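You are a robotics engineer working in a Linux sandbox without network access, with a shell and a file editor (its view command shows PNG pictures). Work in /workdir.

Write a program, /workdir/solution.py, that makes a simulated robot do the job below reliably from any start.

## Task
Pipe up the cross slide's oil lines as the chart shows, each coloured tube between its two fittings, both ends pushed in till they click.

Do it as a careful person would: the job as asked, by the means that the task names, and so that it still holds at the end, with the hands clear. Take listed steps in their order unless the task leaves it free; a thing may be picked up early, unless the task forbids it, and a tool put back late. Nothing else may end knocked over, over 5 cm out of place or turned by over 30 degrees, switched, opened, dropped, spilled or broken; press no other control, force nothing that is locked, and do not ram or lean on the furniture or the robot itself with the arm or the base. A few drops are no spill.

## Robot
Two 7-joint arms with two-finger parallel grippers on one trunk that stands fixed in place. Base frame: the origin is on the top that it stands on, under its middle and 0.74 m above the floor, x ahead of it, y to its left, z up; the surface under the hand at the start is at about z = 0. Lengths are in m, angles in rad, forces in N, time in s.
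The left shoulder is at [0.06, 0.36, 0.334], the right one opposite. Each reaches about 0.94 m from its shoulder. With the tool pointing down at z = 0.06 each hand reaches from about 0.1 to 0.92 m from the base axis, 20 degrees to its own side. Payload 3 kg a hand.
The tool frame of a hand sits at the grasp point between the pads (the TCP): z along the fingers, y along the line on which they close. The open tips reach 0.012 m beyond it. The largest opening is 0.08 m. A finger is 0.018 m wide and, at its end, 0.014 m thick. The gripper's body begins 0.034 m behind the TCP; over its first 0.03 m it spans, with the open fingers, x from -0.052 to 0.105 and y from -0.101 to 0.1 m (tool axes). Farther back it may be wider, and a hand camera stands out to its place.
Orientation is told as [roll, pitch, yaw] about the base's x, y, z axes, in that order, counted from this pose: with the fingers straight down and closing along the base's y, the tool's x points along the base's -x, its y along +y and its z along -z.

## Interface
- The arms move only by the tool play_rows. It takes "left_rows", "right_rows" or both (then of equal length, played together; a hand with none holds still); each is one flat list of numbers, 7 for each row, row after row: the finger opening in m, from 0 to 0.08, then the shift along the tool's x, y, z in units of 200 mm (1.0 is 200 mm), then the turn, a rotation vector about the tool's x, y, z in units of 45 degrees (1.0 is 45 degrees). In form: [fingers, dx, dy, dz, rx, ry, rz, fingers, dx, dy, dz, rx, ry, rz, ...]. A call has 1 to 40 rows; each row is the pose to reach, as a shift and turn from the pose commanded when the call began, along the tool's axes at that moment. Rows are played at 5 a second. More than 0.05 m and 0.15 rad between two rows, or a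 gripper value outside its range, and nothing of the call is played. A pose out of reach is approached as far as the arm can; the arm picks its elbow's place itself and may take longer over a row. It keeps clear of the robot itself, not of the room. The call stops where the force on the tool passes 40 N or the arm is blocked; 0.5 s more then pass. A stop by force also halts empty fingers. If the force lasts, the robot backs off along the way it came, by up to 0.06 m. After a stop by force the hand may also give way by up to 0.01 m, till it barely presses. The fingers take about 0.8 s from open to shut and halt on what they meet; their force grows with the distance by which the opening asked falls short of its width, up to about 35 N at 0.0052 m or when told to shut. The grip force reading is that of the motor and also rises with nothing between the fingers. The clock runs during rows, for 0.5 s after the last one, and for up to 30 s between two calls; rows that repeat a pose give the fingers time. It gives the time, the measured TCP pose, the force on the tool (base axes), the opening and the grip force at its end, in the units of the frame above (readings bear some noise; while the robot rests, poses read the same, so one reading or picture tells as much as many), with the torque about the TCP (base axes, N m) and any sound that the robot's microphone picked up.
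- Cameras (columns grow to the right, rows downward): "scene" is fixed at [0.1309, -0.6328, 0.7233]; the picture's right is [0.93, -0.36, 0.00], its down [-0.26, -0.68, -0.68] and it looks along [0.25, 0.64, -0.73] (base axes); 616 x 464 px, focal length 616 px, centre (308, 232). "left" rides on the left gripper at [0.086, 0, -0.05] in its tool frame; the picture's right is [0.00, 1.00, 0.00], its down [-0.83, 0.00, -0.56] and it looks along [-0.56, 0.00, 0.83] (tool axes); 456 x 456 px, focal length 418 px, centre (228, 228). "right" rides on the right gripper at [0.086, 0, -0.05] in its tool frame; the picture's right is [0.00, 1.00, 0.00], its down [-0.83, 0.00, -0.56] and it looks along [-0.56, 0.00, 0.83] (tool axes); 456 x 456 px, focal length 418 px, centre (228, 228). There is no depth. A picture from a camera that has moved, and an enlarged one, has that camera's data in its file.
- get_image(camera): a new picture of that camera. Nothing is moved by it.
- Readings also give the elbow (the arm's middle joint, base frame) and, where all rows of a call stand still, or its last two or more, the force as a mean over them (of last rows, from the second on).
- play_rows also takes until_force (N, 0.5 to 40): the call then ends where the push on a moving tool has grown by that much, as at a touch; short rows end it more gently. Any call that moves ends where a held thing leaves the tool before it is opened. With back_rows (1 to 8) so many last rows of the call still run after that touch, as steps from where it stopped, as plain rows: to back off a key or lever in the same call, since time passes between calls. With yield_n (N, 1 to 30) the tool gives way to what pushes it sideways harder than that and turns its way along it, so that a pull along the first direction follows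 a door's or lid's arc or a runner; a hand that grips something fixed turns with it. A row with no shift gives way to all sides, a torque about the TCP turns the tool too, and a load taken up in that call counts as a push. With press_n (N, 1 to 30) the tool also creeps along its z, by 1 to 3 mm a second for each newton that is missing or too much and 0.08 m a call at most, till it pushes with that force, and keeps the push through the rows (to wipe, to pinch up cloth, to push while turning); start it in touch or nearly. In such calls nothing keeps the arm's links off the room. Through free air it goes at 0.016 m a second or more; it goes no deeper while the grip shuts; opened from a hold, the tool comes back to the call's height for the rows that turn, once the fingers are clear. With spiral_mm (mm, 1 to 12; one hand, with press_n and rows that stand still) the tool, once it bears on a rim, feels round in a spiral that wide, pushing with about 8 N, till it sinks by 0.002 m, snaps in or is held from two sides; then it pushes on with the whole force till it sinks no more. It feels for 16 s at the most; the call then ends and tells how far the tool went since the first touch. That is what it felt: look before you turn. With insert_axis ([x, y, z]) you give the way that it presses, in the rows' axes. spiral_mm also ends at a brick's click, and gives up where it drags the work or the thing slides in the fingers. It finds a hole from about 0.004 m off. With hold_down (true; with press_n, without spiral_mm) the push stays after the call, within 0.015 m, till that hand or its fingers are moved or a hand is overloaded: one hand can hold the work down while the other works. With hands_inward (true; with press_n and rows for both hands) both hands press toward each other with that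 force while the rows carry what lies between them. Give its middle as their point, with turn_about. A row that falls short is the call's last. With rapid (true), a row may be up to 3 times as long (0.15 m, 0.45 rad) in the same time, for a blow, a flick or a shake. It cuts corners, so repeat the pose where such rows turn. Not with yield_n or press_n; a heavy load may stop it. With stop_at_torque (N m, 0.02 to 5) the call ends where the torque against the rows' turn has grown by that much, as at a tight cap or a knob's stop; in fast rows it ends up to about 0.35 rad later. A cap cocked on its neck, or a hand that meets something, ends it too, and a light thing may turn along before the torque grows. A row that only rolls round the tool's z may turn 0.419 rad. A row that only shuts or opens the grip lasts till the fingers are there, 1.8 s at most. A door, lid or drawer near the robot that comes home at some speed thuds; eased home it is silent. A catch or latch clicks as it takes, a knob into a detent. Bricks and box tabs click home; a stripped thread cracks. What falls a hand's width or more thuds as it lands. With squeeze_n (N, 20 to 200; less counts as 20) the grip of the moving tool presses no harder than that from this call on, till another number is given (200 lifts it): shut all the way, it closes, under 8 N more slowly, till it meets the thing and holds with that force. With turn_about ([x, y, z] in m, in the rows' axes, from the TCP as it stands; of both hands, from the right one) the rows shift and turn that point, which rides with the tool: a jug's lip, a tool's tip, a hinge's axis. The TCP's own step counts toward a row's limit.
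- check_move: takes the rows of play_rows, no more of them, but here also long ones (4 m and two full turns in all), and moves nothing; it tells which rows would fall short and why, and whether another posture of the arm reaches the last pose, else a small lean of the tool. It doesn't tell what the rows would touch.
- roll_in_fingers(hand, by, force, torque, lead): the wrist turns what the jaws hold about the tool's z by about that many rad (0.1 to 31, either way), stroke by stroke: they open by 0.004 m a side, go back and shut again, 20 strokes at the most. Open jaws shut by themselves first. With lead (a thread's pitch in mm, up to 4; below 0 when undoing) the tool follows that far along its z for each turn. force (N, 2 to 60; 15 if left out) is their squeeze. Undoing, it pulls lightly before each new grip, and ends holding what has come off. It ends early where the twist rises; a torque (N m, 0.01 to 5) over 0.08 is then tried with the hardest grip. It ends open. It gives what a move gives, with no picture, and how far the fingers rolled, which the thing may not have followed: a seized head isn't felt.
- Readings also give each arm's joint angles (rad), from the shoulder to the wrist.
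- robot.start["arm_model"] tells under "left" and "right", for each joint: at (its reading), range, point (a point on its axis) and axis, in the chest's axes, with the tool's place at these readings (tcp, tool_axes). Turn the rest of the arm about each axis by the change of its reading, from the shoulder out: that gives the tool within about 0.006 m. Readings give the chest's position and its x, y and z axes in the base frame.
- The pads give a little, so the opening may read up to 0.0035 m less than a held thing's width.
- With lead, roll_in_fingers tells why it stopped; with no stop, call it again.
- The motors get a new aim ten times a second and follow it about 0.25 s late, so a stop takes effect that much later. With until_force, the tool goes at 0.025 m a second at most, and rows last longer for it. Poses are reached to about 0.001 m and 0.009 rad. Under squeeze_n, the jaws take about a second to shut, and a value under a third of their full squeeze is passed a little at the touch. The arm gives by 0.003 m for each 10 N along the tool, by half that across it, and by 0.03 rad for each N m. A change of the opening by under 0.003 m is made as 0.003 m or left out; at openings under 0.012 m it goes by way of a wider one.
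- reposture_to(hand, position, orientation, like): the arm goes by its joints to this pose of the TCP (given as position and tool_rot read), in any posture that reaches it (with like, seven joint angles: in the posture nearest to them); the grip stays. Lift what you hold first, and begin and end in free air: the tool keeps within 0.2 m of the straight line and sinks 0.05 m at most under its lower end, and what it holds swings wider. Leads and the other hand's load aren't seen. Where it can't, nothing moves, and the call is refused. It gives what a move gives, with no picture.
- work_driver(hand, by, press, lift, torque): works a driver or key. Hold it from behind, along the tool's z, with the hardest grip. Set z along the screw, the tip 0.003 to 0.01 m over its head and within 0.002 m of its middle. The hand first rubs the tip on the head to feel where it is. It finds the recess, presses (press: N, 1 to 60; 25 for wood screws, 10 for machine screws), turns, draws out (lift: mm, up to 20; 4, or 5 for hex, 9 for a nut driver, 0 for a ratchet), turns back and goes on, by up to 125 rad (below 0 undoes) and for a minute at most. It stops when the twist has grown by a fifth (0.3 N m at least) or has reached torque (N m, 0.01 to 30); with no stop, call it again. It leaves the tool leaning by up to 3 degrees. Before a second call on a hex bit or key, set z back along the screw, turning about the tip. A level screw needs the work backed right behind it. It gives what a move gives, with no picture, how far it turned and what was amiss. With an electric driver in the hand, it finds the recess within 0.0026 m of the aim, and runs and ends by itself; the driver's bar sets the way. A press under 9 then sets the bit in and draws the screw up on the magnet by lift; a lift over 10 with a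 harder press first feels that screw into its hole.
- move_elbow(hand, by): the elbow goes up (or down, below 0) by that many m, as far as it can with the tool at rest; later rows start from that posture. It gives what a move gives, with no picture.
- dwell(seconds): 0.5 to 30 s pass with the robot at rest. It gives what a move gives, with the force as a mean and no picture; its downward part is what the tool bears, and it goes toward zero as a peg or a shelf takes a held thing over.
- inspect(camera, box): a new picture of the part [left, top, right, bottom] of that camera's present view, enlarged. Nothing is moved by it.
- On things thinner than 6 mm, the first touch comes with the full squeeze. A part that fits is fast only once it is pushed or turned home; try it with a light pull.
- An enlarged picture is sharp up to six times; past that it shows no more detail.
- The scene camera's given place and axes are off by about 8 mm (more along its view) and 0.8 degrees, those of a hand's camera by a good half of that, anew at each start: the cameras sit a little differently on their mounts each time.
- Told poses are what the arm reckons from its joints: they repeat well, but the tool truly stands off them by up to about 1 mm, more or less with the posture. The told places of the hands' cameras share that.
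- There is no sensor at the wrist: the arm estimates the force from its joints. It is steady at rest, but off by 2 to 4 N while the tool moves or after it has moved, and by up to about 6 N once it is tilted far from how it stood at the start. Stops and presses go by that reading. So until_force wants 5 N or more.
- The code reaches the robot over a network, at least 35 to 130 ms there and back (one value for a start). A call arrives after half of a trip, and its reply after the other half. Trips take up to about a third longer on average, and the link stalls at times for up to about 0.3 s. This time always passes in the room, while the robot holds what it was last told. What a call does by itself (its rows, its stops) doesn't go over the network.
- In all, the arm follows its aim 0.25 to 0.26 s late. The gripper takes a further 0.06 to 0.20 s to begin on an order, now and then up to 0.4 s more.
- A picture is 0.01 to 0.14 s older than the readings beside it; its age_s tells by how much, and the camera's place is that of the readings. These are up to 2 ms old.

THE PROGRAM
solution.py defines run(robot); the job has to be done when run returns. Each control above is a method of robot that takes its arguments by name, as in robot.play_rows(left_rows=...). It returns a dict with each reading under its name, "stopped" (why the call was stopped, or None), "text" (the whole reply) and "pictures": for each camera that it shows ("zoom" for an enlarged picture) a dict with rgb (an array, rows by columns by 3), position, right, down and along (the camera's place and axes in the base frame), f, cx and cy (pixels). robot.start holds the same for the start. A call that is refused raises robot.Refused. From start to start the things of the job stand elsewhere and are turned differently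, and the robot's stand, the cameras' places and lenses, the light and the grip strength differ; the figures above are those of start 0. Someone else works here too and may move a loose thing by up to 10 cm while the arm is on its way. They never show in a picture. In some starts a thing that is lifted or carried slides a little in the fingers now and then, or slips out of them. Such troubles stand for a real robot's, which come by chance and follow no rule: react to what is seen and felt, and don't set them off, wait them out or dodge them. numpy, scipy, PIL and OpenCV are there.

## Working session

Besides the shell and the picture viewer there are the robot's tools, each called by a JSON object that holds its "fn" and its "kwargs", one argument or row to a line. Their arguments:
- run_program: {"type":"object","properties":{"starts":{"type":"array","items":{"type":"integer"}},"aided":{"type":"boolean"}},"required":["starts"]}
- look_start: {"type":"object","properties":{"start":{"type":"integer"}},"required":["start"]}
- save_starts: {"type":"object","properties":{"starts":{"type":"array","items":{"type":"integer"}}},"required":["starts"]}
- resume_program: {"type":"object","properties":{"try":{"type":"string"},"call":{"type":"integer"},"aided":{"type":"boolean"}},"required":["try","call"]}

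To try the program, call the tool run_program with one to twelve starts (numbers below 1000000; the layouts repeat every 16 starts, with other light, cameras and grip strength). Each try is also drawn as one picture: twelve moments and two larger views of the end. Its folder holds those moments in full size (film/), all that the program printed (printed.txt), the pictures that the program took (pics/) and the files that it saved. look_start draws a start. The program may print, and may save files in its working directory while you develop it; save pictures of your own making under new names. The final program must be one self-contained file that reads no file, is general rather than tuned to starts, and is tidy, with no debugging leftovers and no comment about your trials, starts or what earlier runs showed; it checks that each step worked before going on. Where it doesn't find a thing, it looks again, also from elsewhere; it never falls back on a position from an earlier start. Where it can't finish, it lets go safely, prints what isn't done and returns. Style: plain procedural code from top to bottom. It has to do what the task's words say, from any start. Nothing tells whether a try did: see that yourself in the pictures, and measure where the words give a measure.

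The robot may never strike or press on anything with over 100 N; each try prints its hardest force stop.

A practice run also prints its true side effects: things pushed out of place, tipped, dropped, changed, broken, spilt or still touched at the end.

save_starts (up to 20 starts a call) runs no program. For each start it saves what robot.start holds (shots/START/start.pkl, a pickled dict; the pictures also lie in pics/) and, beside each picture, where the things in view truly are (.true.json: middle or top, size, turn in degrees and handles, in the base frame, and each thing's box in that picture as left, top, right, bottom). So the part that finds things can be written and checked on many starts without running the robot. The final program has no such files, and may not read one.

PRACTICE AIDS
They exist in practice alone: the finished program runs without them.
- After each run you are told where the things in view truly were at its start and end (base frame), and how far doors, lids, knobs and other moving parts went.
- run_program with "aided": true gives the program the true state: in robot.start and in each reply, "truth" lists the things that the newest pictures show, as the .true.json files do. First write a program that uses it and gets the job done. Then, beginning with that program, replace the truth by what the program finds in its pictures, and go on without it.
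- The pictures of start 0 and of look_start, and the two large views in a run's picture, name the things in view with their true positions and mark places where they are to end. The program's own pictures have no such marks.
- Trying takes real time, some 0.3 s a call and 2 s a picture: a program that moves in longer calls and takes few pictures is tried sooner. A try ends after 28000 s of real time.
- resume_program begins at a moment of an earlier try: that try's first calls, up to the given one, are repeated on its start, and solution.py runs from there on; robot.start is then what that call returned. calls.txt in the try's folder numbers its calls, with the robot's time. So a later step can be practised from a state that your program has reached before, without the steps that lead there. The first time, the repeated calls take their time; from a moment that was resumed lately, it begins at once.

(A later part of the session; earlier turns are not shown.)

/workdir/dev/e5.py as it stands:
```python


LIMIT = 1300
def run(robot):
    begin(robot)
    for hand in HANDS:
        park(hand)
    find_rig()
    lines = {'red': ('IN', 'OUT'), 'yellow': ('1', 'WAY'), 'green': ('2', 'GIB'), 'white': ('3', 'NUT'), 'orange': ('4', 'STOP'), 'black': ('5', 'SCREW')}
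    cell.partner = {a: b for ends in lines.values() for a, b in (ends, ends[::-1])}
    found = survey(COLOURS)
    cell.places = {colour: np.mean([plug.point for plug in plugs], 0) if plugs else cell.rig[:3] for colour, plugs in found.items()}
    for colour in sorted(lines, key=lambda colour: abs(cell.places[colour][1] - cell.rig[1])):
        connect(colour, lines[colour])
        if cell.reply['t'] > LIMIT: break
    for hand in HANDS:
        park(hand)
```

```bash
cd /workdir/dev; ls; wc -l src.py part2.py part3.py e5.py; cat src.py
```

```text
build.sh
data.py
e1.py
e2.py
e3.py
e4.py
e5.py
ed.py
geo.py
kin.py
ld.py
lg.sh
lib0.py
m.png
mont.py
o0.png
o1.png
old
part2.py
part3.py
s2.py
scenes0.png
scenes1.png
scenes2.png
scenes3.png
src.py
t1.py
t10.py
t2.py
t3.py
t4.py
t5.py
t6.py
t7.py
t8.py
t9.py
v.py
  337 src.py
  125 part2.py
  369 part3.py
   17 e5.py
  848 total
"""Pipe up the cross slide's oil lines as the chart shows."""
from itertools import product
from types import SimpleNamespace

import cv2
import numpy as np
from scipy import ndimage
from scipy.optimize import least_squares, linear_sum_assignment
from scipy.spatial import cKDTree
from scipy.spatial.transform import Rotation
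import pickle, time  #DBG
def log(*a):  #DBG
    with open('log.txt', 'a') as f:  #DBG
        print(f'[{cell.calls} {cell.reply.get("t", 0):.0f}]', *[np.round(x, 4).tolist() if isinstance(x, (np.ndarray, float, np.floating)) else x for x in a], file=f)  #DBG
def keep(tag, **data):  #DBG
    with open('data.pkl', 'ab') as f:  #DBG
        pickle.dump(dict(data, tag=tag, call=cell.calls), f)  #DBG
def snap(tag):  #DBG
    r = cell.robot.get_image(camera='scene'); cell.calls += 1; log('scene', tag, [t['centre'] for t in r.get('truth', []) if t['name'] == cell.colour + ' tube end'], cell.pose[cell.busy or 'left'][:4])  #DBG
def small(p):  #DBG
    return dict(p, rgb=p['rgb'].astype(np.uint8))  #DBG

HANDS = ('left', 'right')
SIDE = {'left': 1, 'right': -1}
OTHER = {'left': 'right', 'right': 'left'}

# The hand: its camera in the tool frame, and the tilt at which that looks straight down.
FINGERS_DOWN = np.diag([-1.0, 1.0, -1.0])
CAMERA_PLACE = np.array([0.086, 0.0, -0.05])
CAMERA_AHEAD = np.array([-0.5634, 0.0, 0.8262])
PLUMB = np.arcsin(0.5634)
PARKED_JOINTS = [-0.19, -0.12, -0.24, 2.06, -0.26, 1.76, -0.39]

# The tops of the fittings, from the foot of the manifold's middle.
FITTINGS = {
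    'OUT': (0.108, 0.135, 0.040),
    'GIB': (0.112, 0.029, 0.048), 'NUT': (0.112, -0.055, 0.048), 'STOP': (0.112, -0.139, 0.048),
    'WAY': (0.175, -0.013, 0.048), 'SCREW': (0.175, -0.097, 0.048),
    'IN': (0.0, 0.10, 0.034), '1': (0.0, 0.06, 0.034), '2': (0.0, 0.02, 0.034),
    '3': (0.0, -0.02, 0.034), '4': (0.0, -0.06, 0.034), '5': (0.0, -0.10, 0.034),
}

cell = SimpleNamespace()


# ---------------------------------------------------------------- moving
# A pose is [x, y, z, yaw, tilt, roll]. The tilt is about the line on which the fingers close;
# the roll takes that line out of the level.

def axes_of(pose):
    return Rotation.from_euler('ZXY', pose[[3, 5, 4]]).as_matrix() @ FINGERS_DOWN


def pose_at(point, yaw=0.0, tilt=0.0, offset=(0, 0, 0), roll=0.0):
    """The pose that brings the place `offset` of the tool frame to `point`."""
    pose = np.array([*point, yaw, tilt, roll])
    pose[:3] -= axes_of(pose) @ offset
    return pose


def raised(pose, by):
    return pose + [0, 0, by, 0, 0, 0]


def wrap(angle, about=0.0):
    return about + (angle - about + np.pi) % (2 * np.pi) - np.pi


def note(reply):
    """Take the readings of a reply over."""
    cell.reply = reply
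    for hand in HANDS:
        turn = Rotation.from_euler('xyz', reply[hand + '_tool_rot'])
        yaw, roll, tilt = turn.as_euler('ZXY')
        cell.pose[hand] = np.array([*reply[hand + '_position'], wrap(yaw, cell.pose[hand][3]), tilt, roll])
    if 'heard: pop' in reply.get('text', ''):
        cell.popped = True


def rows_for(hand, poses):
    here, axes = cell.pose[hand], axes_of(cell.pose[hand])
    rows = []
    for pose in poses:
        turn = Rotation.from_matrix(axes.T @ axes_of(pose)).as_rotvec()
        rows += [cell.opening[hand], *((pose[:3] - here[:3]) @ axes / 0.2), *(turn / (np.pi / 4))]
    return {hand + '_rows': [float(value) for value in rows]}


def path_through(poses, speed):
    """Steps along a chain of poses that start and end gently."""
    poses = np.array(poses)
    legs = np.diff(poses, axis=0)
    steps = np.maximum(np.linalg.norm(legs[:, :3], axis=1) / (speed / 5), np.linalg.norm(legs[:, 3:], axis=1) / 0.13)
    marks = np.r_[0, np.cumsum(steps + 1e-6)]
    count = int(np.ceil(marks[-1])) + 2
    pace = np.minimum(np.minimum(np.arange(1, count + 1), np.arange(count, 0, -1)), 3)
    done = np.cumsum(pace) / pace.sum() * marks[-1]
    return list(np.transpose([np.interp(done, marks, column) for column in poses.T]))


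def distance_to(hand, pose):
    """How far a hand is from a pose; a turn counts as the way of a point 0.1 m out."""
    gap = cell.pose[hand] - pose
    return np.linalg.norm(np.r_[gap[:3], 0.1 * wrap(gap[3:])])


def move(hand, *poses, speed=0.22, **stops):
    """Move a hand through the poses; tell whether it arrived."""
    path = path_through([cell.pose[hand], *poses], speed)
    for first in range(0, len(path), 40):
        part = path[first:first + 40]
        note(cell.robot.play_rows(**rows_for(hand, part), **stops))
        cell.calls += 1  #DBG
        cell.pose[hand][3] = wrap(cell.pose[hand][3], min(part, key=lambda pose: distance_to(hand, pose))[3])
        if cell.reply['stopped'] or distance_to(hand, part[-1]) > 0.01:
            break
    miss = cell.pose[hand] - poses[-1]  #DBG
    log(hand, 'to', poses[-1][:5], 'miss', np.round(miss * 1000).astype(int).tolist(), 'q', np.round(cell.reply[hand + '_joint angles'], 2), 'F', np.round(cell.reply[hand + '_ft_force'], 1), 'w', cell.reply[hand + '_gripper_width'], (cell.reply['stopped'] or '')[:90], [l for l in cell.reply['text'].split('\n') if not l.startswith(('left_', 'right_', 'chest', 't:', 'truth', 'stopped')) and 'joints allow' not in l] or '')  #DBG
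    return not cell.reply['stopped'] and distance_to(hand, poses[-1]) < 0.01


def set_fingers(hand, opening):
    """Open or shut the fingers; give the width that they end at."""
    cell.opening[hand] = opening
    note(cell.robot.play_rows(**{hand + '_rows': [opening, 0, 0, 0, 0, 0, 0] * 3}))
    cell.calls += 1  #DBG
    log(hand, 'fingers', opening, width(hand), cell.reply[hand + '_gripper_force'], cell.reply[hand + '_ft_force'])  #DBG
    return width(hand)


def width(hand):
    return cell.reply[hand + '_gripper_width']


def shoulder(hand):
    return np.array([0.06, 0.36 * SIDE[hand], 0.334])


def wrist_middle(hand, point):
    """The yaw at which the last joint is in the middle of its range."""
    away = point[:3] - shoulder(hand)
    return np.arctan2(away[1], away[0]) - SIDE[hand] * np.pi / 4


def wrist_yaw(hand, point, yaw):
    return wrap(yaw, wrist_middle(hand, point))


def stretch(hand, pose):
    """The distance from the shoulder to the wrist."""
    along = axes_of(pose)[:, 2]
    back = shoulder(hand) - pose[:3] + 0.21 * along
    return np.hypot(back @ along, np.linalg.norm(np.cross(back, along)) - 0.088)


def from_other_arm(hand, pose):
    """The level way from the other arm's shoulder to the wrist."""
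    return (pose[:3] - 0.21 * axes_of(pose)[:, 2] - shoulder(OTHER[hand]))[:2]


def reach_margin(hand, pose):
    """How far a pose lies inside what the arm reaches in its usual posture."""
    span, twist = stretch(hand, pose), abs(pose[3] - wrist_middle(hand, pose))
    return min(span - 0.205, 0.70 - span, 0.1 * (2.65 - twist), np.linalg.norm(from_other_arm(hand, pose)) - 0.25)


def eased(hand, pose):
    """The pose, shifted on its level as far as is needed to reach it with ease."""
    pose = pose.copy()
    for _ in range(60):
        span, away = stretch(hand, pose), from_other_arm(hand, pose)
        if not 0.225 < span < 0.68:
            away = (pose[:2] - shoulder(hand)[:2]) * np.sign(0.45 - span)
        elif np.linalg.norm(away) > 0.27:
            break
        pose[:2] += 0.004 * away / np.linalg.norm(away)
    return pose


def travel(hand, *poses, speed=0.22):
    """Move through free air, bending the way where it would be out of reach."""
    chain = [cell.pose[hand], *poses]
    way = [eased(hand, a + share * (b - a)) for a, b in zip(chain, chain[1:]) for share in (0.25, 0.5, 0.75, 1.0)]
    return move(hand, *way[:-1], poses[-1], speed=speed)


def fly(hand, pose):
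    """Take an empty hand to a pose over the top of everything, once the other is out of its way."""
    if cell.busy == OTHER[hand]:
        park(OTHER[hand])
    cell.busy = hand
    here = cell.pose[hand]
    return travel(hand, *(raised(end, max(0.27 - end[2], 0.0)) for end in (here, pose)), pose)


def park(hand):
    here, home = cell.pose[hand], pose_at((0.40, 0.58 * SIDE[hand], 0.38), 0, PLUMB)
    cell.opening[hand] = 0.08 if here[2] > 0.2 else cell.opening[hand]
    arrived = travel(hand, raised(here, max(0.33 - here[2], 0.0)), home)
    if not arrived or np.abs(np.subtract(cell.reply[hand + '_joint angles'], PARKED_JOINTS)).max() > 0.6:
        note(cell.robot.reposture_to(hand=hand, position=home[:3].tolist(), orientation=[0.0, PLUMB, 0.0], like=PARKED_JOINTS))
        cell.calls += 1  #DBG
        cell.pose[hand][3] = wrap(cell.pose[hand][3])
        log(hand, 'repostured', np.round(cell.reply[hand + '_joint angles'], 2), cell.pose[hand], cell.reply['stopped'])  #DBG
    cell.opening[hand] = 0.08
    if cell.busy == hand:
        cell.busy = None


# ---------------------------------------------------------------- pictures

def view_pose(target, distance, yaw=0.0, tilt=PLUMB):
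    return pose_at(target, yaw, tilt, CAMERA_PLACE + distance * CAMERA_AHEAD)


def remounted(picture, error):
    axes = picture['axes']
    return dict(picture, eye=picture['eye'] + axes @ error[:3], axes=axes @ Rotation.from_rotvec(error[3:]).as_matrix())


def shoot(hand, box=None):
    """A picture from a hand's camera, or an enlarged part of it, with the camera's true place."""
    if box is None:
        raw = cell.robot.get_image(camera=hand)['pictures'][hand]
    else:
        raw = cell.robot.inspect(camera=hand, box=box)['pictures']['zoom']
    cell.calls += 1  #DBG
    picture = dict(rgb=np.asarray(raw['rgb'], np.float32), eye=np.array(raw['position']), f=raw['f'], hand=hand,
                   axes=np.c_[raw['right'], raw['down'], raw['along']], middle=np.array([raw['cx'], raw['cy']]))
    return remounted(picture, cell.mount[hand])


def project(picture, points):
    seen = (points - picture['eye']) @ picture['axes']
    return picture['middle'] + picture['f'] * seen[..., :2] / seen[..., 2:]


def on_level(picture, pixels, z):
    """Where the rays through these pixels meet the height z."""
    rays = np.c_[(pixels - picture['middle']) / picture['f'], np.ones(len(pixels))] @ picture['axes'].T
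    return picture['eye'] + rays * (z - picture['eye'][2]) / rays[:, 2:]


def colours_at(picture, points):
    pixels = (project(picture, points) - 0.5).astype(np.float32)
    return cv2.remap(picture['rgb'], pixels, None, cv2.INTER_LINEAR, borderMode=cv2.BORDER_REPLICATE)


def level_grid(centre, half, step, z):
    span = np.arange(-half, half + step / 2, step)
    return np.stack(np.broadcast_arrays(centre[0] + span[:, None], centre[1] + span, z), -1)


def ramp(value, zero, one):
    return np.clip((value - zero) / (one - zero), 0, 1).astype(np.float32)


# ---------------------------------------------------------------- the rig

def placed(points, rig):
    """Points of the rig in the base frame; rig is [x, y, z, yaw]."""
    return Rotation.from_rotvec([0, 0, rig[3]]).apply(points) + rig[:3]


def bores_in(picture):
    """The pixels at the middles of holes in brass."""
    rgb = cv2.GaussianBlur(picture['rgb'], (0, 0), 0.6)
    rgb *= np.median(rgb.mean(2)) / np.median(rgb.reshape(-1, 3), 0)
    yellow = rgb[..., :2].min(2) - rgb[..., 2]
    brass = (yellow > 0.25 * (rgb[..., 0] + 10)) & (yellow > 18) & (rgb[..., 1] > 0.55 * rgb[..., 0])
    holes, count = ndimage.label(ndimage.binary_fill_holes(brass) & ~brass)
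    sizes = np.bincount(holes.ravel())
    labels = [label for label in range(1, count + 1) if 10 <= sizes[label] <= 900]
    return np.reshape(ndimage.center_of_mass(holes, holes, labels), (-1, 2))[:, ::-1] + 0.5


def match_rig(picture, bores, yaws):
    """The place of the rig that explains most of the bores, and pairs of fitting and pixel."""
    model = np.array(list(FITTINGS.values()))
    spots = np.array([on_level(picture, bores, z)[:, :2] for z in model[:, 2]])
    best = (0.0, None, [])
    for yaw in yaws:
        origins = spots - placed(model, [0, 0, 0, yaw])[:, None, :2]
        for origin in origins.reshape(-1, 2):
            gaps = np.linalg.norm(origins - origin, axis=2)
            score = ramp(gaps.min(1), 0.01, 0).sum()
            if score > best[0]:
                pairs = [(model[i], bores[gaps[i].argmin()]) for i in np.flatnonzero(gaps.min(1) < 0.007)]
                best = (score, np.array([*origin, 0, yaw]), pairs)
    return best[1:]


def find_rig():
    """Find the rig, and from its bores how each camera truly sits on its hand."""
    rig = None
    for hand, x, y in (('left', 0.38, 0.08), ('right', 0.38, -0.12), ('left', 0.46, 0.28), ('right', 0.28, 0.0)):
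        fly(hand, view_pose((x, y, 0), 0.50))
        picture = shoot(hand)
        guess, pairs = match_rig(picture, bores_in(picture), np.radians(np.arange(-30, 31, 2)))
        if len(pairs) >= 7:
            rig = guess
            break
    if rig is None:
        return False
    views = []
    for hand in HANDS:
        for distance, yaw, tilt in ((0.38, 0.0, PLUMB), (0.36, 0.9, 0.45), (0.27, 0.0, 0.1), (0.36, -0.9, 0.45)):
            fly(hand, view_pose(placed((0.07, 0, 0.04), rig), distance, yaw * SIDE[hand], tilt))
            picture = shoot(hand)
            guess, pairs = match_rig(picture, bores_in(picture), rig[3] + np.radians([-2, -1, 0, 1, 2]))
            if len(pairs) >= 4 and np.linalg.norm(guess[:2] - rig[:2]) < 0.03:
                views.append((picture, *map(np.array, zip(*pairs))))

    def misfit(unknown):
        errors = dict(zip(HANDS, unknown[4:].reshape(2, 6)))
        gaps = [project(remounted(picture, errors[picture['hand']]), placed(tops, unknown[:4])) - pixels
                for picture, tops, pixels in views]
        return np.r_[np.concatenate(gaps).ravel(), unknown[2] / 0.0002, unknown[4:] / np.tile([0.004] * 3 + [0.008] * 3, 2)]

    if any(sum(view[0]['hand'] == hand for view in views) < 2 for hand in HANDS):
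        return False
    fit = least_squares(misfit, np.r_[rig, np.zeros(12)], loss='soft_l1', x_scale=0.001)
    cell.rig, cell.mount = fit.x[:4], dict(zip(HANDS, fit.x[4:].reshape(2, 6)))
    log('rig', cell.rig, 'mount', np.round(fit.x[4:] * 1000, 1), [len(v[1]) for v in views], 'rms', float(np.sqrt(np.mean(fit.fun[:-13] ** 2))))  #DBG
    keep('rig', rig=cell.rig, mount=cell.mount, views=[(dict(v[0], rgb=v[0]['rgb'].astype(np.uint8)), *v[1:]) for v in views])  #DBG
    return True


def begin(robot):
    cell.robot = robot
    cell.calls = 0  #DBG
    cell.pose = {hand: np.zeros(6) for hand in HANDS}
    cell.opening = {hand: 0.08 for hand in HANDS}
    cell.mount = {hand: np.zeros(6) for hand in HANDS}
    cell.busy, cell.popped, cell.seated, cell.failures = None, False, {}, []
    cell.clutter = np.zeros((1, 3))
    note(robot.start)
```

```bash
cd /workdir/dev; cat part2.py; cat e5.py; cat lg.sh build.sh ed.py v.py
```

```text
# ---------------------------------------------------------------- room for the hand

# The hand as boxes in its tool frame: x from and to, half of y, z from and to.
HAND_BOXES = (
    (-0.009, 0.009, 0.027, -0.015, 0.010), (-0.010, 0.010, 0.040, -0.036, -0.015),
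    (-0.021, 0.021, 0.102, -0.065, -0.036), (-0.031, 0.031, 0.102, -0.125, -0.065),
    (-0.052, -0.020, 0.020, -0.083, -0.048), (0.075, 0.109, 0.013, -0.084, -0.051),
    (0.030, 0.088, 0.008, -0.100, -0.072), (-0.050, 0.050, 0.050, -0.200, -0.113),
    (-0.090, 0.090, 0.090, -0.260, -0.180),
)
HAND_POINTS = np.concatenate([
    np.stack(np.meshgrid(*(np.linspace(a, b, int((b - a) / 0.01) + 2) for a, b in ((x0, x1), (-y, y), (z0, z1)))), -1).reshape(-1, 3)
    for x0, x1, y, z0, z1 in HAND_BOXES])

# Upright solids: middle x and y, half sizes in x and y, a radius round that, and the top.
RIG_SOLIDS = (
    (-0.007, 0.0, 0.019, 0.122, 0.0, 0.026), (0.0, 0.0, 0.012, 0.146, 0.0, 0.008),
    (0.145, -0.055, 0.058, 0.118, 0.0, 0.042), (0.155, -0.180, 0.012, 0.012, 0.0, 0.033),
    (0.136, 0.134, 0.054, 0.034, 0.0, 0.032), (0.156, 0.135, 0.0, 0.0, 0.030, 0.094),
    (0.156, 0.135, 0.0, 0.0, 0.013, 0.123),
)
ROBOT_SOLIDS = ((0.0, 0.0, 0.0, 0.0, 0.06, 0.6), (0.06, 0.36, 0.0, 0.0, 0.075, 0.4), (0.06, -0.36, 0.0, 0.0, 0.075, 0.4))
CHART_LEAN = np.radians(35)


def solid_distance(points, solids):
    nearest = np.full(len(points), np.inf)
    for x, y, half_x, half_y, radius, top in solids:
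        beyond = np.abs(points[:, :2] - (x, y)) - (half_x, half_y)
        sideways = np.linalg.norm(np.maximum(beyond, 0), axis=1) + np.minimum(beyond.max(1), 0) - radius
        nearest = np.minimum(nearest, np.maximum(sideways, points[:, 2] - top))
    return nearest


def in_rig_frame(points):
    return Rotation.from_rotvec([0, 0, -cell.rig[3]]).apply(points - cell.rig[:3])


def clearance(points, but=None):
    """How far the points stay from the rig, its plugs, the chart and the robot's stand."""
    local = in_rig_frame(points)
    fittings = [(x, y, 0, 0, 0.009, z + 0.03 * (name in cell.seated)) for name, (x, y, z) in FITTINGS.items() if name != but]
    to_chart = (0.205 - local[:, 0]) * np.cos(CHART_LEAN) + local[:, 2] * np.sin(CHART_LEAN)
    to_chart = np.maximum.reduce([to_chart, local[:, 2] - 0.27, np.abs(local[:, 1] + 0.04) - 0.28])
    return min(solid_distance(local, [*RIG_SOLIDS, *fittings]).min(), solid_distance(points, ROBOT_SOLIDS).min(), to_chart.min())


def hand_clearance(pose, but=None):
    return clearance(HAND_POINTS @ axes_of(pose).T + pose[:3], but)


# ---------------------------------------------------------------- finding plugs
# A plug is a steel stem, a coloured hexagon and a brass cone. Its point is the middle of the
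# hexagon, its yaw that of a hand whose camera stands over the stem.

COLOURS = ('red', 'yellow', 'green', 'white', 'orange', 'black')
HUES = {'red': (-20, 11), 'orange': (14, 33), 'yellow': (37, 62), 'green': (95, 165), 'brass': (30, 62)}
AXIS_HEIGHT = 0.006


def ahead(yaw):
    return np.array([-np.cos(yaw), -np.sin(yaw), 0.0])


def tints(rgb, grey):
    """How much each pixel looks like each material, next to the grey of the bench."""
    rgb = (rgb / grey).astype(np.float32)
    hue, saturation, value = cv2.split(cv2.cvtColor(rgb, cv2.COLOR_RGB2HSV))
    hue = (hue + 60) % 360 - 60
    light, chroma = rgb.mean(2), saturation * value
    vivid, plain = ramp(saturation, 0.15, 0.5) * ramp(chroma, 0.1, 0.5), ramp(saturation, 0.45, 0.25)
    maps = {name: vivid * ramp(hue, low - 3, low + 1) * ramp(hue, high + 3, high - 1) for name, (low, high) in HUES.items()}
    maps['white'] = plain * ramp(light, 1.1, 1.8)
    maps['black'] = ramp(chroma, 0.45, 0.2) * -2.2 * np.log(np.clip(light, 0.45, 1.6))
    maps['steel'] = plain * ramp(light, 0.9, 1.8)
    return maps


def plug_score(maps, colour, yaw, step):
    """At each pixel, how well both flanks of the hexagon, the cone and the stem stand out."""
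    grid = level_grid((0, 0), round(0.026 / step) * step, step, 0.0) * 1000
    along, side, soft = grid @ ahead(yaw), grid @ ahead(yaw + np.pi / 2), 500 * step

    def contrast(material, middle, half, radius, inner_part, outer_part):
        outside = np.maximum(np.abs(along - middle) - half, np.abs(side) - radius)
        inner = ramp(outside, soft, -soft)
        outer = (ramp(outside, 3 + soft, 3 - soft) - inner) * outer_part
        inner = inner * inner_part
        return np.clip(cv2.filter2D(maps[material], -1, inner / inner.sum() - outer / outer.sum()), 0, 1)

    flanks = [contrast(colour, 0, 11, 6.7, ramp(sign * side, 2.5, 3.5), ramp(sign * side, 2.5, 3.5)) for sign in (1, -1)]
    free = ramp(np.abs(along), 11, 12)
    cone = contrast('brass', -15, 4, 7.75 + along / 4, 1, free * (ramp(np.abs(side), 2, 3) if colour == 'yellow' else 1))
    stem = contrast('steel', 15.7, 4.7, 2.5, 1, free)
    return (flanks[0] * flanks[1] * np.minimum(*flanks) * cone * (0.12 + 0.88 * stem)) ** 0.2


def plugs_in(picture, colours, centre, half, step, z, yaws):
    """The plugs of these colours that lie at the height z round a place, the best first."""
    grid = level_grid(centre, half, step, z)
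    rgb, pixels = colours_at(picture, grid), project(picture, grid)
    shown = ((pixels > 0) & (pixels < picture['rgb'].shape[0])).all(-1)
    if not shown.any():
        return []
    rgb[~shown] = grey = np.median(rgb[shown], 0)
    maps = tints(rgb, grey)
    things = np.max([maps[name] for name in COLOURS], 0)
    plugs = []
    for colour in colours:
        scores = np.array([plug_score(maps, colour, yaw, step) for yaw in yaws])
        best = scores.max(0) * ndimage.minimum_filter(shown, int(0.024 / step), mode='constant')
        for i, j in np.argwhere((best == ndimage.maximum_filter(best, int(0.025 / step))) & (best > 0.33)):
            point, yaw = grid[i, j], yaws[scores[:, i, j].argmax()]
            along, side = (grid - point) @ ahead(yaw), (grid - point) @ ahead(yaw + np.pi / 2)
            beside = (np.abs(along - 0.002) < 0.02) & (np.abs(np.abs(side) - 0.019) < 0.01)
            plugs.append(SimpleNamespace(colour=colour, point=point, yaw=yaw, score=float(best[i, j]), clutter=float(things[beside].mean())))
    return sorted(plugs, key=lambda plug: -plug.score)


def in_plain_view(picture, point):
    """Whether no part of the rig stands at this point or before it."""
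    sight = (picture['eye'] - point) / (picture['eye'][2] - point[2])
    return clearance(point + np.arange(0, 0.13, 0.005)[:, None] * sight) > 0.002


LIMIT = 1300
def run(robot):
    begin(robot)
    for hand in HANDS:
        park(hand)
    find_rig()
    lines = {'red': ('IN', 'OUT'), 'yellow': ('1', 'WAY'), 'green': ('2', 'GIB'), 'white': ('3', 'NUT'), 'orange': ('4', 'STOP'), 'black': ('5', 'SCREW')}
    cell.partner = {a: b for ends in lines.values() for a, b in (ends, ends[::-1])}
    found = survey(COLOURS)
    cell.places = {colour: np.mean([plug.point for plug in plugs], 0) if plugs else cell.rig[:3] for colour, plugs in found.items()}
    for colour in sorted(lines, key=lambda colour: abs(cell.places[colour][1] - cell.rig[1])):
        connect(colour, lines[colour])
        if cell.reply['t'] > LIMIT: break
    for hand in HANDS:
        park(hand)
#!/bin/bash
# compact log view: drops uneventful moves unless a third argument is given
python3 - "$@" <<'P'
import sys,re
w=int(sys.argv[2]) if len(sys.argv)>2 else 200
for l in open(sys.argv[1]+'/log.txt'):
    m=re.search(r' miss (\[[^\]]*\])',l)
    if m and len(sys.argv)<4:
        e=eval(m.group(1));F=eval(re.search(r' F (\[[^\]]*\])',l).group(1))
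        if max(map(abs,e[:3]))<6 and max(map(abs,e[3:]))<50 and 'heard' not in l and 'stopped' not in l and max(map(abs,F))<8: continue
    if ' scene ' in l and len(sys.argv)<4: continue
    l=re.sub(r'(\.[0-9]{3})[0-9]+',r'\1',l.strip()).replace(', ',',').replace('0.','.').replace('np.float64','').replace('the force on the tool changed by as much as until_force','UF')
    print(l[:w])
P
#!/bin/bash
cd /workdir/dev; cat src.py part2.py part3.py ${1:-e5.py} > ../solution.py; cp ../solution.py s2.py; python -c "import s2"
def sub(f,*pairs):
    s=open(f).read()
    for a,b in zip(pairs[::2],pairs[1::2]):
        if isinstance(a,tuple):
            i=s.index(a[0]);j=s.index(a[1],i+1) if a[1] else len(s);s=s[:i]+b+s[j:]
        else:
            assert s.count(a)==1,(s.count(a),a);s=s.replace(a,b)
    open(f,'w').write(s)
import sys
from ld import *
run=sys.argv[1];tags=sys.argv[2].split(',');cols=int(sys.argv[3]);size=int(sys.argv[4]) if len(sys.argv)>4 else 300
ims=[]
for r in run.split(','):
  for e in load('/workdir/runs/'+r):
    if e['tag'] in tags:
        im=cv2.resize(e['pic']['rgb'][::-1,::-1],(size,size),interpolation=cv2.INTER_AREA).copy();cv2.putText(im,f"{r[9:]} {e['tag']} {e['call']} {e.get('fitting','')}",(2,12),0,.42,(0,255,255));ims.append(im)
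if len(sys.argv)>5: ims=eval('ims['+sys.argv[5]+']')
save(tile(ims,cols))
```

```bash
cd /workdir/dev; cat part3.py
```

```text
def in_field(picture, points):
    """Whether a picture shows these points, clear of the open fingers."""
    column, row = np.moveaxis(project(picture, points), -1, 0)
    aside = np.abs(column - 228)
    return (aside < 228) & (row > 0) & (row < np.where(aside < 130, 456, 345))


def note_clutter(picture, but):
    """Remember where anything lies on the bench but the tube of one colour."""
    grid = level_grid(picture['eye'], 0.24, 0.002, 0.003)
    rgb = colours_at(picture, grid)
    around = cv2.medianBlur(rgb.astype(np.uint8), 11)
    odd = ndimage.binary_opening(np.abs(rgb - around).max(2) > 0.3 * around.mean(2), np.ones((1, 2)))
    if but:
        odd &= ndimage.maximum_filter(tints(rgb, np.median(rgb, (0, 1)))[but], 9) < 0.4
    cell.clutter = np.r_[cell.clutter[~in_field(picture, cell.clutter)], grid[odd & in_field(picture, grid)]]


def look_down(x, y, colours, yaw=0.0):
    """The plugs of these colours that the nearer hand sees round a place."""
    hand = cell.busy if cell.busy and abs(y) < 0.2 else HANDS[int(y < 0)]
    cell.opening[hand] = 0.08
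    fly(hand, view_pose((max(x, 0.2), y, 0), 0.45, yaw))
    picture = shoot(hand)
    note_clutter(picture, colours[0] if len(colours) == 1 else None)
    plugs = plugs_in(picture, colours, picture['eye'], 0.24, 0.00125, AXIS_HEIGHT, np.radians(np.arange(0, 360, 12)))
    plugs = [plug for plug in plugs if in_plain_view(picture, plug.point)]
    keep('look', pic=small(picture), plugs=plugs, colours=colours, clutter=cell.clutter)  #DBG
    log('look', [(p.colour, np.round(p.point[:2], 3).tolist(), round(float(np.degrees(wrap(p.yaw)))), round(p.score, 2), round(p.clutter, 2)) for p in plugs])  #DBG
    return plugs


def survey(colours, x=0.30, yaw=0.0):
    """The two best plugs of each colour on the whole bench."""
    way = -1 if cell.busy == 'left' else 1
    seen = [plug for y in (-0.42, -0.14, 0.14, 0.42) for plug in look_down(x, cell.rig[1] + way * y, colours, yaw)]
    found = {colour: [] for colour in colours}
    for plug in sorted(seen, key=lambda plug: -plug.score):
        same = found[plug.colour]
        if len(same) < 2 and all(np.linalg.norm(plug.point - other.point) > 0.015 for other in same):
            same.append(plug)
    return found


def enlarged(hand, point, half):
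    """A picture of what lies within `half` of a point."""
    pose, axes = cell.pose[hand], axes_of(cell.pose[hand])
    seen = (point - pose[:3]) @ axes - CAMERA_PLACE
    depth = seen @ CAMERA_AHEAD
    size = int(np.clip(418 * half / depth, 38, 228))
    middle = 228 + 418 * np.array([seen[1], seen @ np.cross(CAMERA_AHEAD, [0, 1, 0])]) / depth
    column, row = np.clip(middle, size, 456 - size).astype(int).tolist()
    return shoot(hand, [column - size, row - size, column + size, row + size])


def study(hand, plug):
    """A plug's exact place from right above it, or None if it isn't there."""
    views = [view_pose(plug.point, height) for height in (0.24, 0.30, 0.36)]
    cell.opening[hand] = 0.08
    fly(hand, eased(hand, next((view for view in views if hand_clearance(view) > 0.03), views[-1])))
    picture = enlarged(hand, plug.point, 0.05)
    yaws = plug.yaw + np.radians(np.arange(-30, 31, 2))
    plugs = plugs_in(picture, [plug.colour], plug.point, 0.045, 0.0005, AXIS_HEIGHT, yaws)
    plugs = [near for near in plugs if np.linalg.norm(near.point - plug.point) < 0.015]
    keep('study', pic=small(picture), plugs=plugs, plug=plug)  #DBG
    log('study', [(p.colour, np.round(p.point[:2], 4).tolist(), round(float(np.degrees(wrap(p.yaw)))), round(p.score, 2), round(p.clutter, 2)) for p in plugs], [(t['centre'], (t['yaw'] + 90)) for t in cell.reply.get('truth', []) if t['name'] == plug.colour + ' tube end'])  #DBG
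    return plugs[0] if plugs else None


# ---------------------------------------------------------------- picking up and laying down

# The ways to take a plug: how far before the hexagon's middle, the tilt, whether with the camera
# on the tube's side, and a cost. Only the first two leave the other hand room to take it over.
GRASPS = (
    (0.0125, 0.0, False, 0.0), (0.0105, 0.25, False, 0.5),
    (0.0, 0.0, False, 1.3), (-0.003, 0.25, False, 1.4), (-0.003, 0.5, False, 1.5), (-0.003, 0.7, False, 1.8),
    (0.0, 0.0, True, 1.6), (-0.003, 0.45, True, 1.9), (-0.036, 0.0, False, 2.0), (-0.036, 0.0, True, 2.2),
    (-0.036, 0.5, False, 2.1), (-0.055, 0.5, False, 2.3), (-0.055, 0.75, False, 2.4),
)
PICK_OPENING = 0.026


def grasp_pose(hand, plug, grasp):
    forward, tilt, flipped, _ = grasp
    point = plug.point + forward * ahead(plug.yaw)
    point[2] = 0.0114 * np.cos(tilt) + 0.009 * np.sin(tilt) + (0.002 if forward > -0.02 else 0.0005)
    return pose_at(point, wrist_yaw(hand, point, plug.yaw + np.pi * flipped), tilt)


def serves(hand, grasp, fitting):
    """Whether this grasp lets the other hand take the plug over and bring it to the fitting."""
    return grasp in GRASPS[:2] and reach_margin(OTHER[hand], seating_pose(fitting, 0.0, 0.0)) > -0.005


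def choose_grasp(plugs, fitting):
    """The cheapest plug, hand and grasp for which there is room and reach."""
    options = []
    for plug in plugs:
        for hand in HANDS:
            for grasp in GRASPS:
                margin = reach_margin(hand, grasp_pose(hand, plug, grasp))
                failed = sum(1 + (grasp == tried) for point, tried in cell.failures if np.linalg.norm(plug.point - point) < 0.02)
                cost = grasp[3] + 1.5 * (grasp in GRASPS[:2] and not serves(hand, grasp, fitting)) + 30 * max(0.005 - margin, 0)
                if margin > -0.02:
                    options.append((cost + 2 * plug.clutter - 2 * plug.score + 0.5 * failed, plug, hand, grasp))
    for _, plug, hand, grasp in sorted(options, key=lambda option: option[0]):
        if hand_clearance(grasp_pose(hand, plug, grasp)) > 0.002:
            log('grasp', hand, grasp, grasp_pose(hand, plug, grasp)[:5], 'room', hand_clearance(grasp_pose(hand, plug, grasp)), 'reach', reach_margin(hand, grasp_pose(hand, plug, grasp)))  #DBG
            return plug, hand, grasp
    return None


def holding(hand, thinnest=0.010):
    return thinnest < width(hand) < 0.0145


def let_go(hand):
    set_fingers(hand, PICK_OPENING)
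    here = cell.pose[hand]
    travel(hand, raised(here, 0.03), eased(hand, raised(here, 0.14)), speed=0.15)


def pick(hand, plug, grasp):
    """Take a plug and lift it; give the place of the hexagon's front in the hand, or None."""
    plug = study(hand, plug)
    if plug is None:
        return None
    pose = grasp_pose(hand, plug, grasp)
    over = eased(hand, raised(pose, 0.11))
    turned = eased(hand, raised(pose, max(cell.pose[hand][2] - pose[2], 0.11) + 0.07 * (hand_clearance(raised(pose, 0.05)) < 0.06)))
    cell.opening[hand] = PICK_OPENING
    if move(hand, turned, over, raised(pose, 0.04), raised(pose, 0.018), speed=0.15):
        move(hand, pose, speed=0.03, until_force=9)
    if np.linalg.norm(cell.pose[hand][:3] - pose[:3]) < 0.005:
        thinnest = 0.010 if grasp[0] > -0.02 else 0.0015
        set_fingers(hand, 0.0)
        front = (plug.point + 0.011 * ahead(plug.yaw) - cell.pose[hand][:3]) @ axes_of(cell.pose[hand])
        if holding(hand, thinnest):
            move(hand, raised(pose, 0.035), over, speed=0.12)
            if holding(hand, thinnest):
                return front
    let_go(hand)
    return None


def laying_pose(hand, spot, grasp):
    """The upright pose that lays a plug, taken with this grasp, on a spot."""
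    forward, tilt, flipped, _ = grasp
    return raised(grasp_pose(hand, spot, (forward, 0.0, flipped, 0)), 0.002 + 0.022 * np.sin(tilt))


def free_spot(origin, distances, fitting, carrier=None, grasp=None):
    """A clear place round `origin` at which a plug that points away from there is easy to pick up.

    If a carrier is to put the plug there with some grasp, the place must suit that hand too.
    """
    clutter, options = cKDTree(cell.clutter), []
    givers = [hand for hand in HANDS if serves(hand, GRASPS[0], fitting)] or HANDS
    for way, distance, turn in product(np.radians(np.arange(-180, 180, 12)), distances, (0.0, -0.6, 0.6) if grasp else (0.0,)):
        spot = SimpleNamespace(point=np.r_[origin[:2], AXIS_HEIGHT] + distance * ahead(way), yaw=way + turn)
        lane = spot.point + np.arange(-0.10, 0.041, 0.02)[:, None] * ahead(spot.yaw)
        room = min(clearance(lane), 0.45 - abs(spot.point[1] - cell.rig[1]), spot.point[0] - 0.12, 0.03)
        reach, giver = max((reach_margin(hand, grasp_pose(hand, spot, GRASPS[0])), hand) for hand in givers)
        ease = min(reach + 0.02, 0.04, 0.04 + 5 * reach_margin(carrier, laying_pose(carrier, spot, grasp)) if grasp else 1)
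        merit = min(clutter.query(lane[2:])[0].min(), 0.05) + room + 5 * min(room, 0) - 0.1 * abs(distance - distances[0]) - 0.015 * abs(turn)
        spot.why = np.round([ease, clutter.query(lane[2:])[0].min(), room, distance, turn], 3).tolist()  #DBG
        options.append((merit, ease, grasp_pose(giver, spot, GRASPS[0]), spot))
    options = sorted(options, key=lambda option: -option[0] - 2 * option[1])[:40]
    spot = max(options, key=lambda option: option[0] + 2 * min(option[1], hand_clearance(option[2])))[3]
    log('spot', spot.point[:2], round(float(np.degrees(spot.yaw))), spot.why)  #DBG
    return spot


def put_down(hand, spot, grasp=None):
    """Lay the held plug on a spot; with no grasp given, it stands on end in the fingers."""
    here = cell.pose[hand]
    pose = laying_pose(hand, spot, grasp) if grasp else pose_at(spot.point + (0, 0, 0.032), here[3])
    while hand_clearance(pose) < 0.005:
        pose = raised(pose, 0.005)
    height = max(here[2], 0.16)
    if travel(hand, raised(here, height - here[2]), raised(pose, height - pose[2]), raised(pose, 0.015), speed=0.15):
        move(hand, pose, speed=0.03, until_force=7)
    let_go(hand)
    snap('put')  #DBG


HANGING_LENGTH, HANGING_OFFSET = 0.30, 0.035


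def lay_out(hand, spot, top, yaw):
    """With the tube hanging from an upright plug, trail its other end onto a spot, and go over a fitting."""
    line, way = ahead(spot.yaw), np.linalg.norm(spot.point[:2] - top[:2])
    start = spot.point + 0.07 * line - HANGING_OFFSET * ahead(yaw) + (0, 0, HANGING_LENGTH)
    end = np.r_[top[:2], np.sqrt(max((HANGING_LENGTH + 0.02) ** 2 - way ** 2, 0.16 ** 2))]
    travel(hand, pose_at((*start[:2], cell.pose[hand][2] - 0.05), yaw), pose_at(start + (0, 0, 0.03), yaw), speed=0.15)
    snap('hang')  #DBG
    travel(hand, pose_at(start, yaw), pose_at(start - 0.07 * line - (0, 0, 0.04), yaw), eased(hand, pose_at(end, yaw)), speed=0.1)
    snap('laid')  #DBG


# ---------------------------------------------------------------- from hand to hand
# A plug that was picked off the bench lies across the fingers. The other hand takes it from behind,
# with its fingers crosswise to the first one's, so that the two grips line it up in both directions.

GIVING_TILT, TAKING_ROLL = np.radians(-47), np.radians(50)
FRONT_IN_TAKER = np.array([0.0, 0.0, 0.022])


def hand_over(giver, front, place, lean):
    """Pass the plug to the other hand, which leans so on it; tell whether that hand holds it."""
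    taker, side = OTHER[giver], SIDE[giver]

    def giving(back=0.0):
        return pose_at(place, -side * np.pi / 2, GIVING_TILT, front + (-0.4 * back, 0, back))

    def taking(aside=0.0, back=0.0):
        return pose_at(place, 0.0, lean, FRONT_IN_TAKER + (aside, 0, back), side * TAKING_ROLL)

    here, level = cell.pose[giver], place[2] + 0.03
    lifted = pose_at((*here[:2], max(level - 0.06, here[2])), here[3])
    if not (travel(giver, lifted, pose_at((*place[:2], level), giving()[3]), giving(), speed=0.2) and holding(giver)):
        return False
    cell.opening[taker] = 0.04
    near = travel(taker, raised(taking(0.05, 0.16), 0.05), taking(0.05, 0.06)) and move(taker, taking(0.05), taking(), speed=0.07)
    keep('fromQ', pic=small(shoot(taker, [108, 170, 348, 410])))  #DBG
    if near:
        set_fingers(taker, 0.0)
    if not (near and 0.010 < width(taker) < 0.016):
        set_fingers(taker, 0.04)
        move(taker, taking(0.05), taking(0.05, 0.10), speed=0.1)
        park(taker)
        return False
    set_fingers(giver, PICK_OPENING)
    move(giver, giving(0.08), speed=0.12)
    park(giver)
    cell.busy = taker
    return holding(taker)


# ---------------------------------------------------------------- pushing in

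TIP_IN_TAKER = 0.010
OILER_LEAN = np.radians(-22)


def fitting_top(name):
    return placed(FITTINGS[name], cell.rig)


def lean_at(fitting):
    return OILER_LEAN if fitting == 'OUT' else 0.0


def seating_pose(fitting, yaw, height):
    """The pose that holds a plug upright with its tip so high over a fitting."""
    return pose_at(fitting_top(fitting) + (0, 0, height + TIP_IN_TAKER), yaw, lean_at(fitting), FRONT_IN_TAKER)


def press(hand, fitting, yaw):
    """From just over a fitting, push the held plug in; tell whether it clicked."""
    move(hand, seating_pose(fitting, yaw, -0.004), speed=0.012, until_force=6)
    heard = cell.reply['text']
    touch = (cell.pose[hand] - seating_pose(fitting, yaw, 0))[2]  #DBG
    down = axes_of(cell.pose[hand]).T @ (0, 0, -1)
    note(cell.robot.play_rows(**{hand + '_rows': [0.0] * 35}, press_n=22, spiral_mm=4, insert_axis=down.tolist()))
    cell.calls += 1  #DBG
    log('PRESS', fitting, round(touch * 1000, 1), [l.replace('tool went since the first touch', '')[:60] for l in cell.reply['text'].split('\n') if not l.startswith(('left_', 'right_', 'chest', 't:', 'truth')) and 'allow' not in l and 'it sank and' not in l], np.round((cell.pose[hand] - seating_pose(fitting, yaw, -0.01))[:3] * 1000, 1), width(hand))  #DBG
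    return 'heard: snap' in heard + cell.reply['text']


def sweep(hand, fitting, yaw, radius):
    """Circle outward with the plug's tip, to shove aside a tube that lies across the fitting."""
    middle = seating_pose(fitting, yaw, 0.002)
    circle = []
    for angle in np.arange(0, 4 * np.pi, np.pi / 6):
        pose = middle + np.r_[radius * min(angle / (2 * np.pi), 1) * ahead(angle), 0, 0, 0]
        while hand_clearance(pose, fitting) < 0.002 and np.linalg.norm(pose - middle) > 0.002:
            pose = middle + 0.8 * (pose - middle)
        circle.append(pose)
    move(hand, middle, *circle, raised(middle, 0.004), speed=0.05)


def push_in(hand, fitting, yaw):
    """Bring the held plug to a fitting and seat it; tell whether it clicked."""
    over = eased(hand, seating_pose(fitting, yaw, 0.10))
    if not (travel(hand, over, speed=0.15) and move(hand, seating_pose(fitting, yaw, 0.04), seating_pose(fitting, yaw, 0.007), speed=0.08)):
        return False
    for radius in (0.0, 0.018, 0.028):
        if radius:
            sweep(hand, fitting, yaw, radius)
        if not holding(hand):
            break
        keep('hover', pic=small(shoot(hand, [128, 240, 328, 440])), pose=cell.pose[hand], fitting=fitting)  #DBG
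        if press(hand, fitting, yaw):
            let_go(hand)
            snap('seated')  #DBG
            return True
        keep('failed', pic=small(shoot(hand, [128, 240, 328, 440])), pose=cell.pose[hand], fitting=fitting)  #DBG
        move(hand, raised(cell.pose[hand], seating_pose(fitting, yaw, 0.006)[2] - cell.pose[hand][2]), speed=0.04)
    move(hand, raised(cell.pose[hand], 0.03), over, speed=0.1)
    return False


# ---------------------------------------------------------------- the job

def loose_plugs(colour, anchor):
    """The loose plugs of a tube: first where they should be, then anywhere."""
    def usable(plugs):
        return [plug for plug in plugs if anchor is None or 0.02 < np.linalg.norm(plug.point - fitting_top(anchor)) < 0.40][:2]

    return (usable(look_down(*cell.places[colour][:2], [colour])) or usable(survey([colour])[colour])
            or usable(survey([colour], 0.42, 0.5)[colour]))


def fit_end(colour, fitting, anchor):
    """One try at bringing a loose end of a tube into a fitting; `anchor` holds its other end, if any does."""
    choice = choose_grasp(loose_plugs(colour, anchor), fitting)
    if choice is None:
        return
    plug, giver, grasp = choice
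    cell.places[colour] = plug.point
    front = pick(giver, plug, grasp)
    if front is None:
        cell.failures.append((plug.point, grasp))
        return
    origin = plug.point if anchor is None else fitting_top(anchor)
    if not serves(giver, grasp, fitting):
        spot = free_spot(origin, (0.22, 0.18, 0.26), fitting, giver, grasp)
        put_down(giver, spot, grasp)
        cell.places[colour] = spot.point
        return
    taker, top = OTHER[giver], fitting_top(fitting)
    if anchor is None:
        spot = free_spot(top, (0.25, 0.22, 0.28), cell.partner[fitting])
        place, yaw = np.array([cell.rig[0] - 0.03, np.clip(spot.point[1], -0.06, 0.06), 0.48]), np.clip(wrap(spot.yaw), -1.0, 1.0)
        cell.places[colour] = spot.point
    else:
        place, yaw = np.array([0.37, np.clip(origin[1], -0.05, 0.10), 0.21]), 0.0
    if not hand_over(giver, front, place, lean_at(fitting)):
        hand = cell.busy
        grasp = grasp if hand == giver else None
        spot = free_spot(origin if anchor else place, (0.22, 0.18, 0.26), fitting, hand, grasp)
        if holding(hand, 0.0015):
            put_down(hand, spot, grasp)
            cell.places[colour] = spot.point
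        else:
            let_go(hand)
        return
    if anchor is None:
        lay_out(taker, spot, top, yaw)
    if push_in(taker, fitting, yaw):
        cell.seated[fitting] = colour
    else:
        spot = free_spot(origin if anchor else spot.point, (0.22, 0.18, 0.26), fitting)
        put_down(taker, spot)
        cell.places[colour] = spot.point


def connect(colour, ends):
    for _ in range(8):
        empty = [name for name in ends if name not in cell.seated]
        if not empty:
            break
        cell.colour = colour; log('=====', colour, empty[0])  #DBG
        fit_end(colour, empty[0], next((name for name in ends if name in cell.seated), None))
        print(colour, empty[0], empty[0] in cell.seated, round(cell.reply['t']), 'pop' * cell.popped, end='; ')  #DBG
        if cell.reply['t'] > LIMIT: return  #DBG
```

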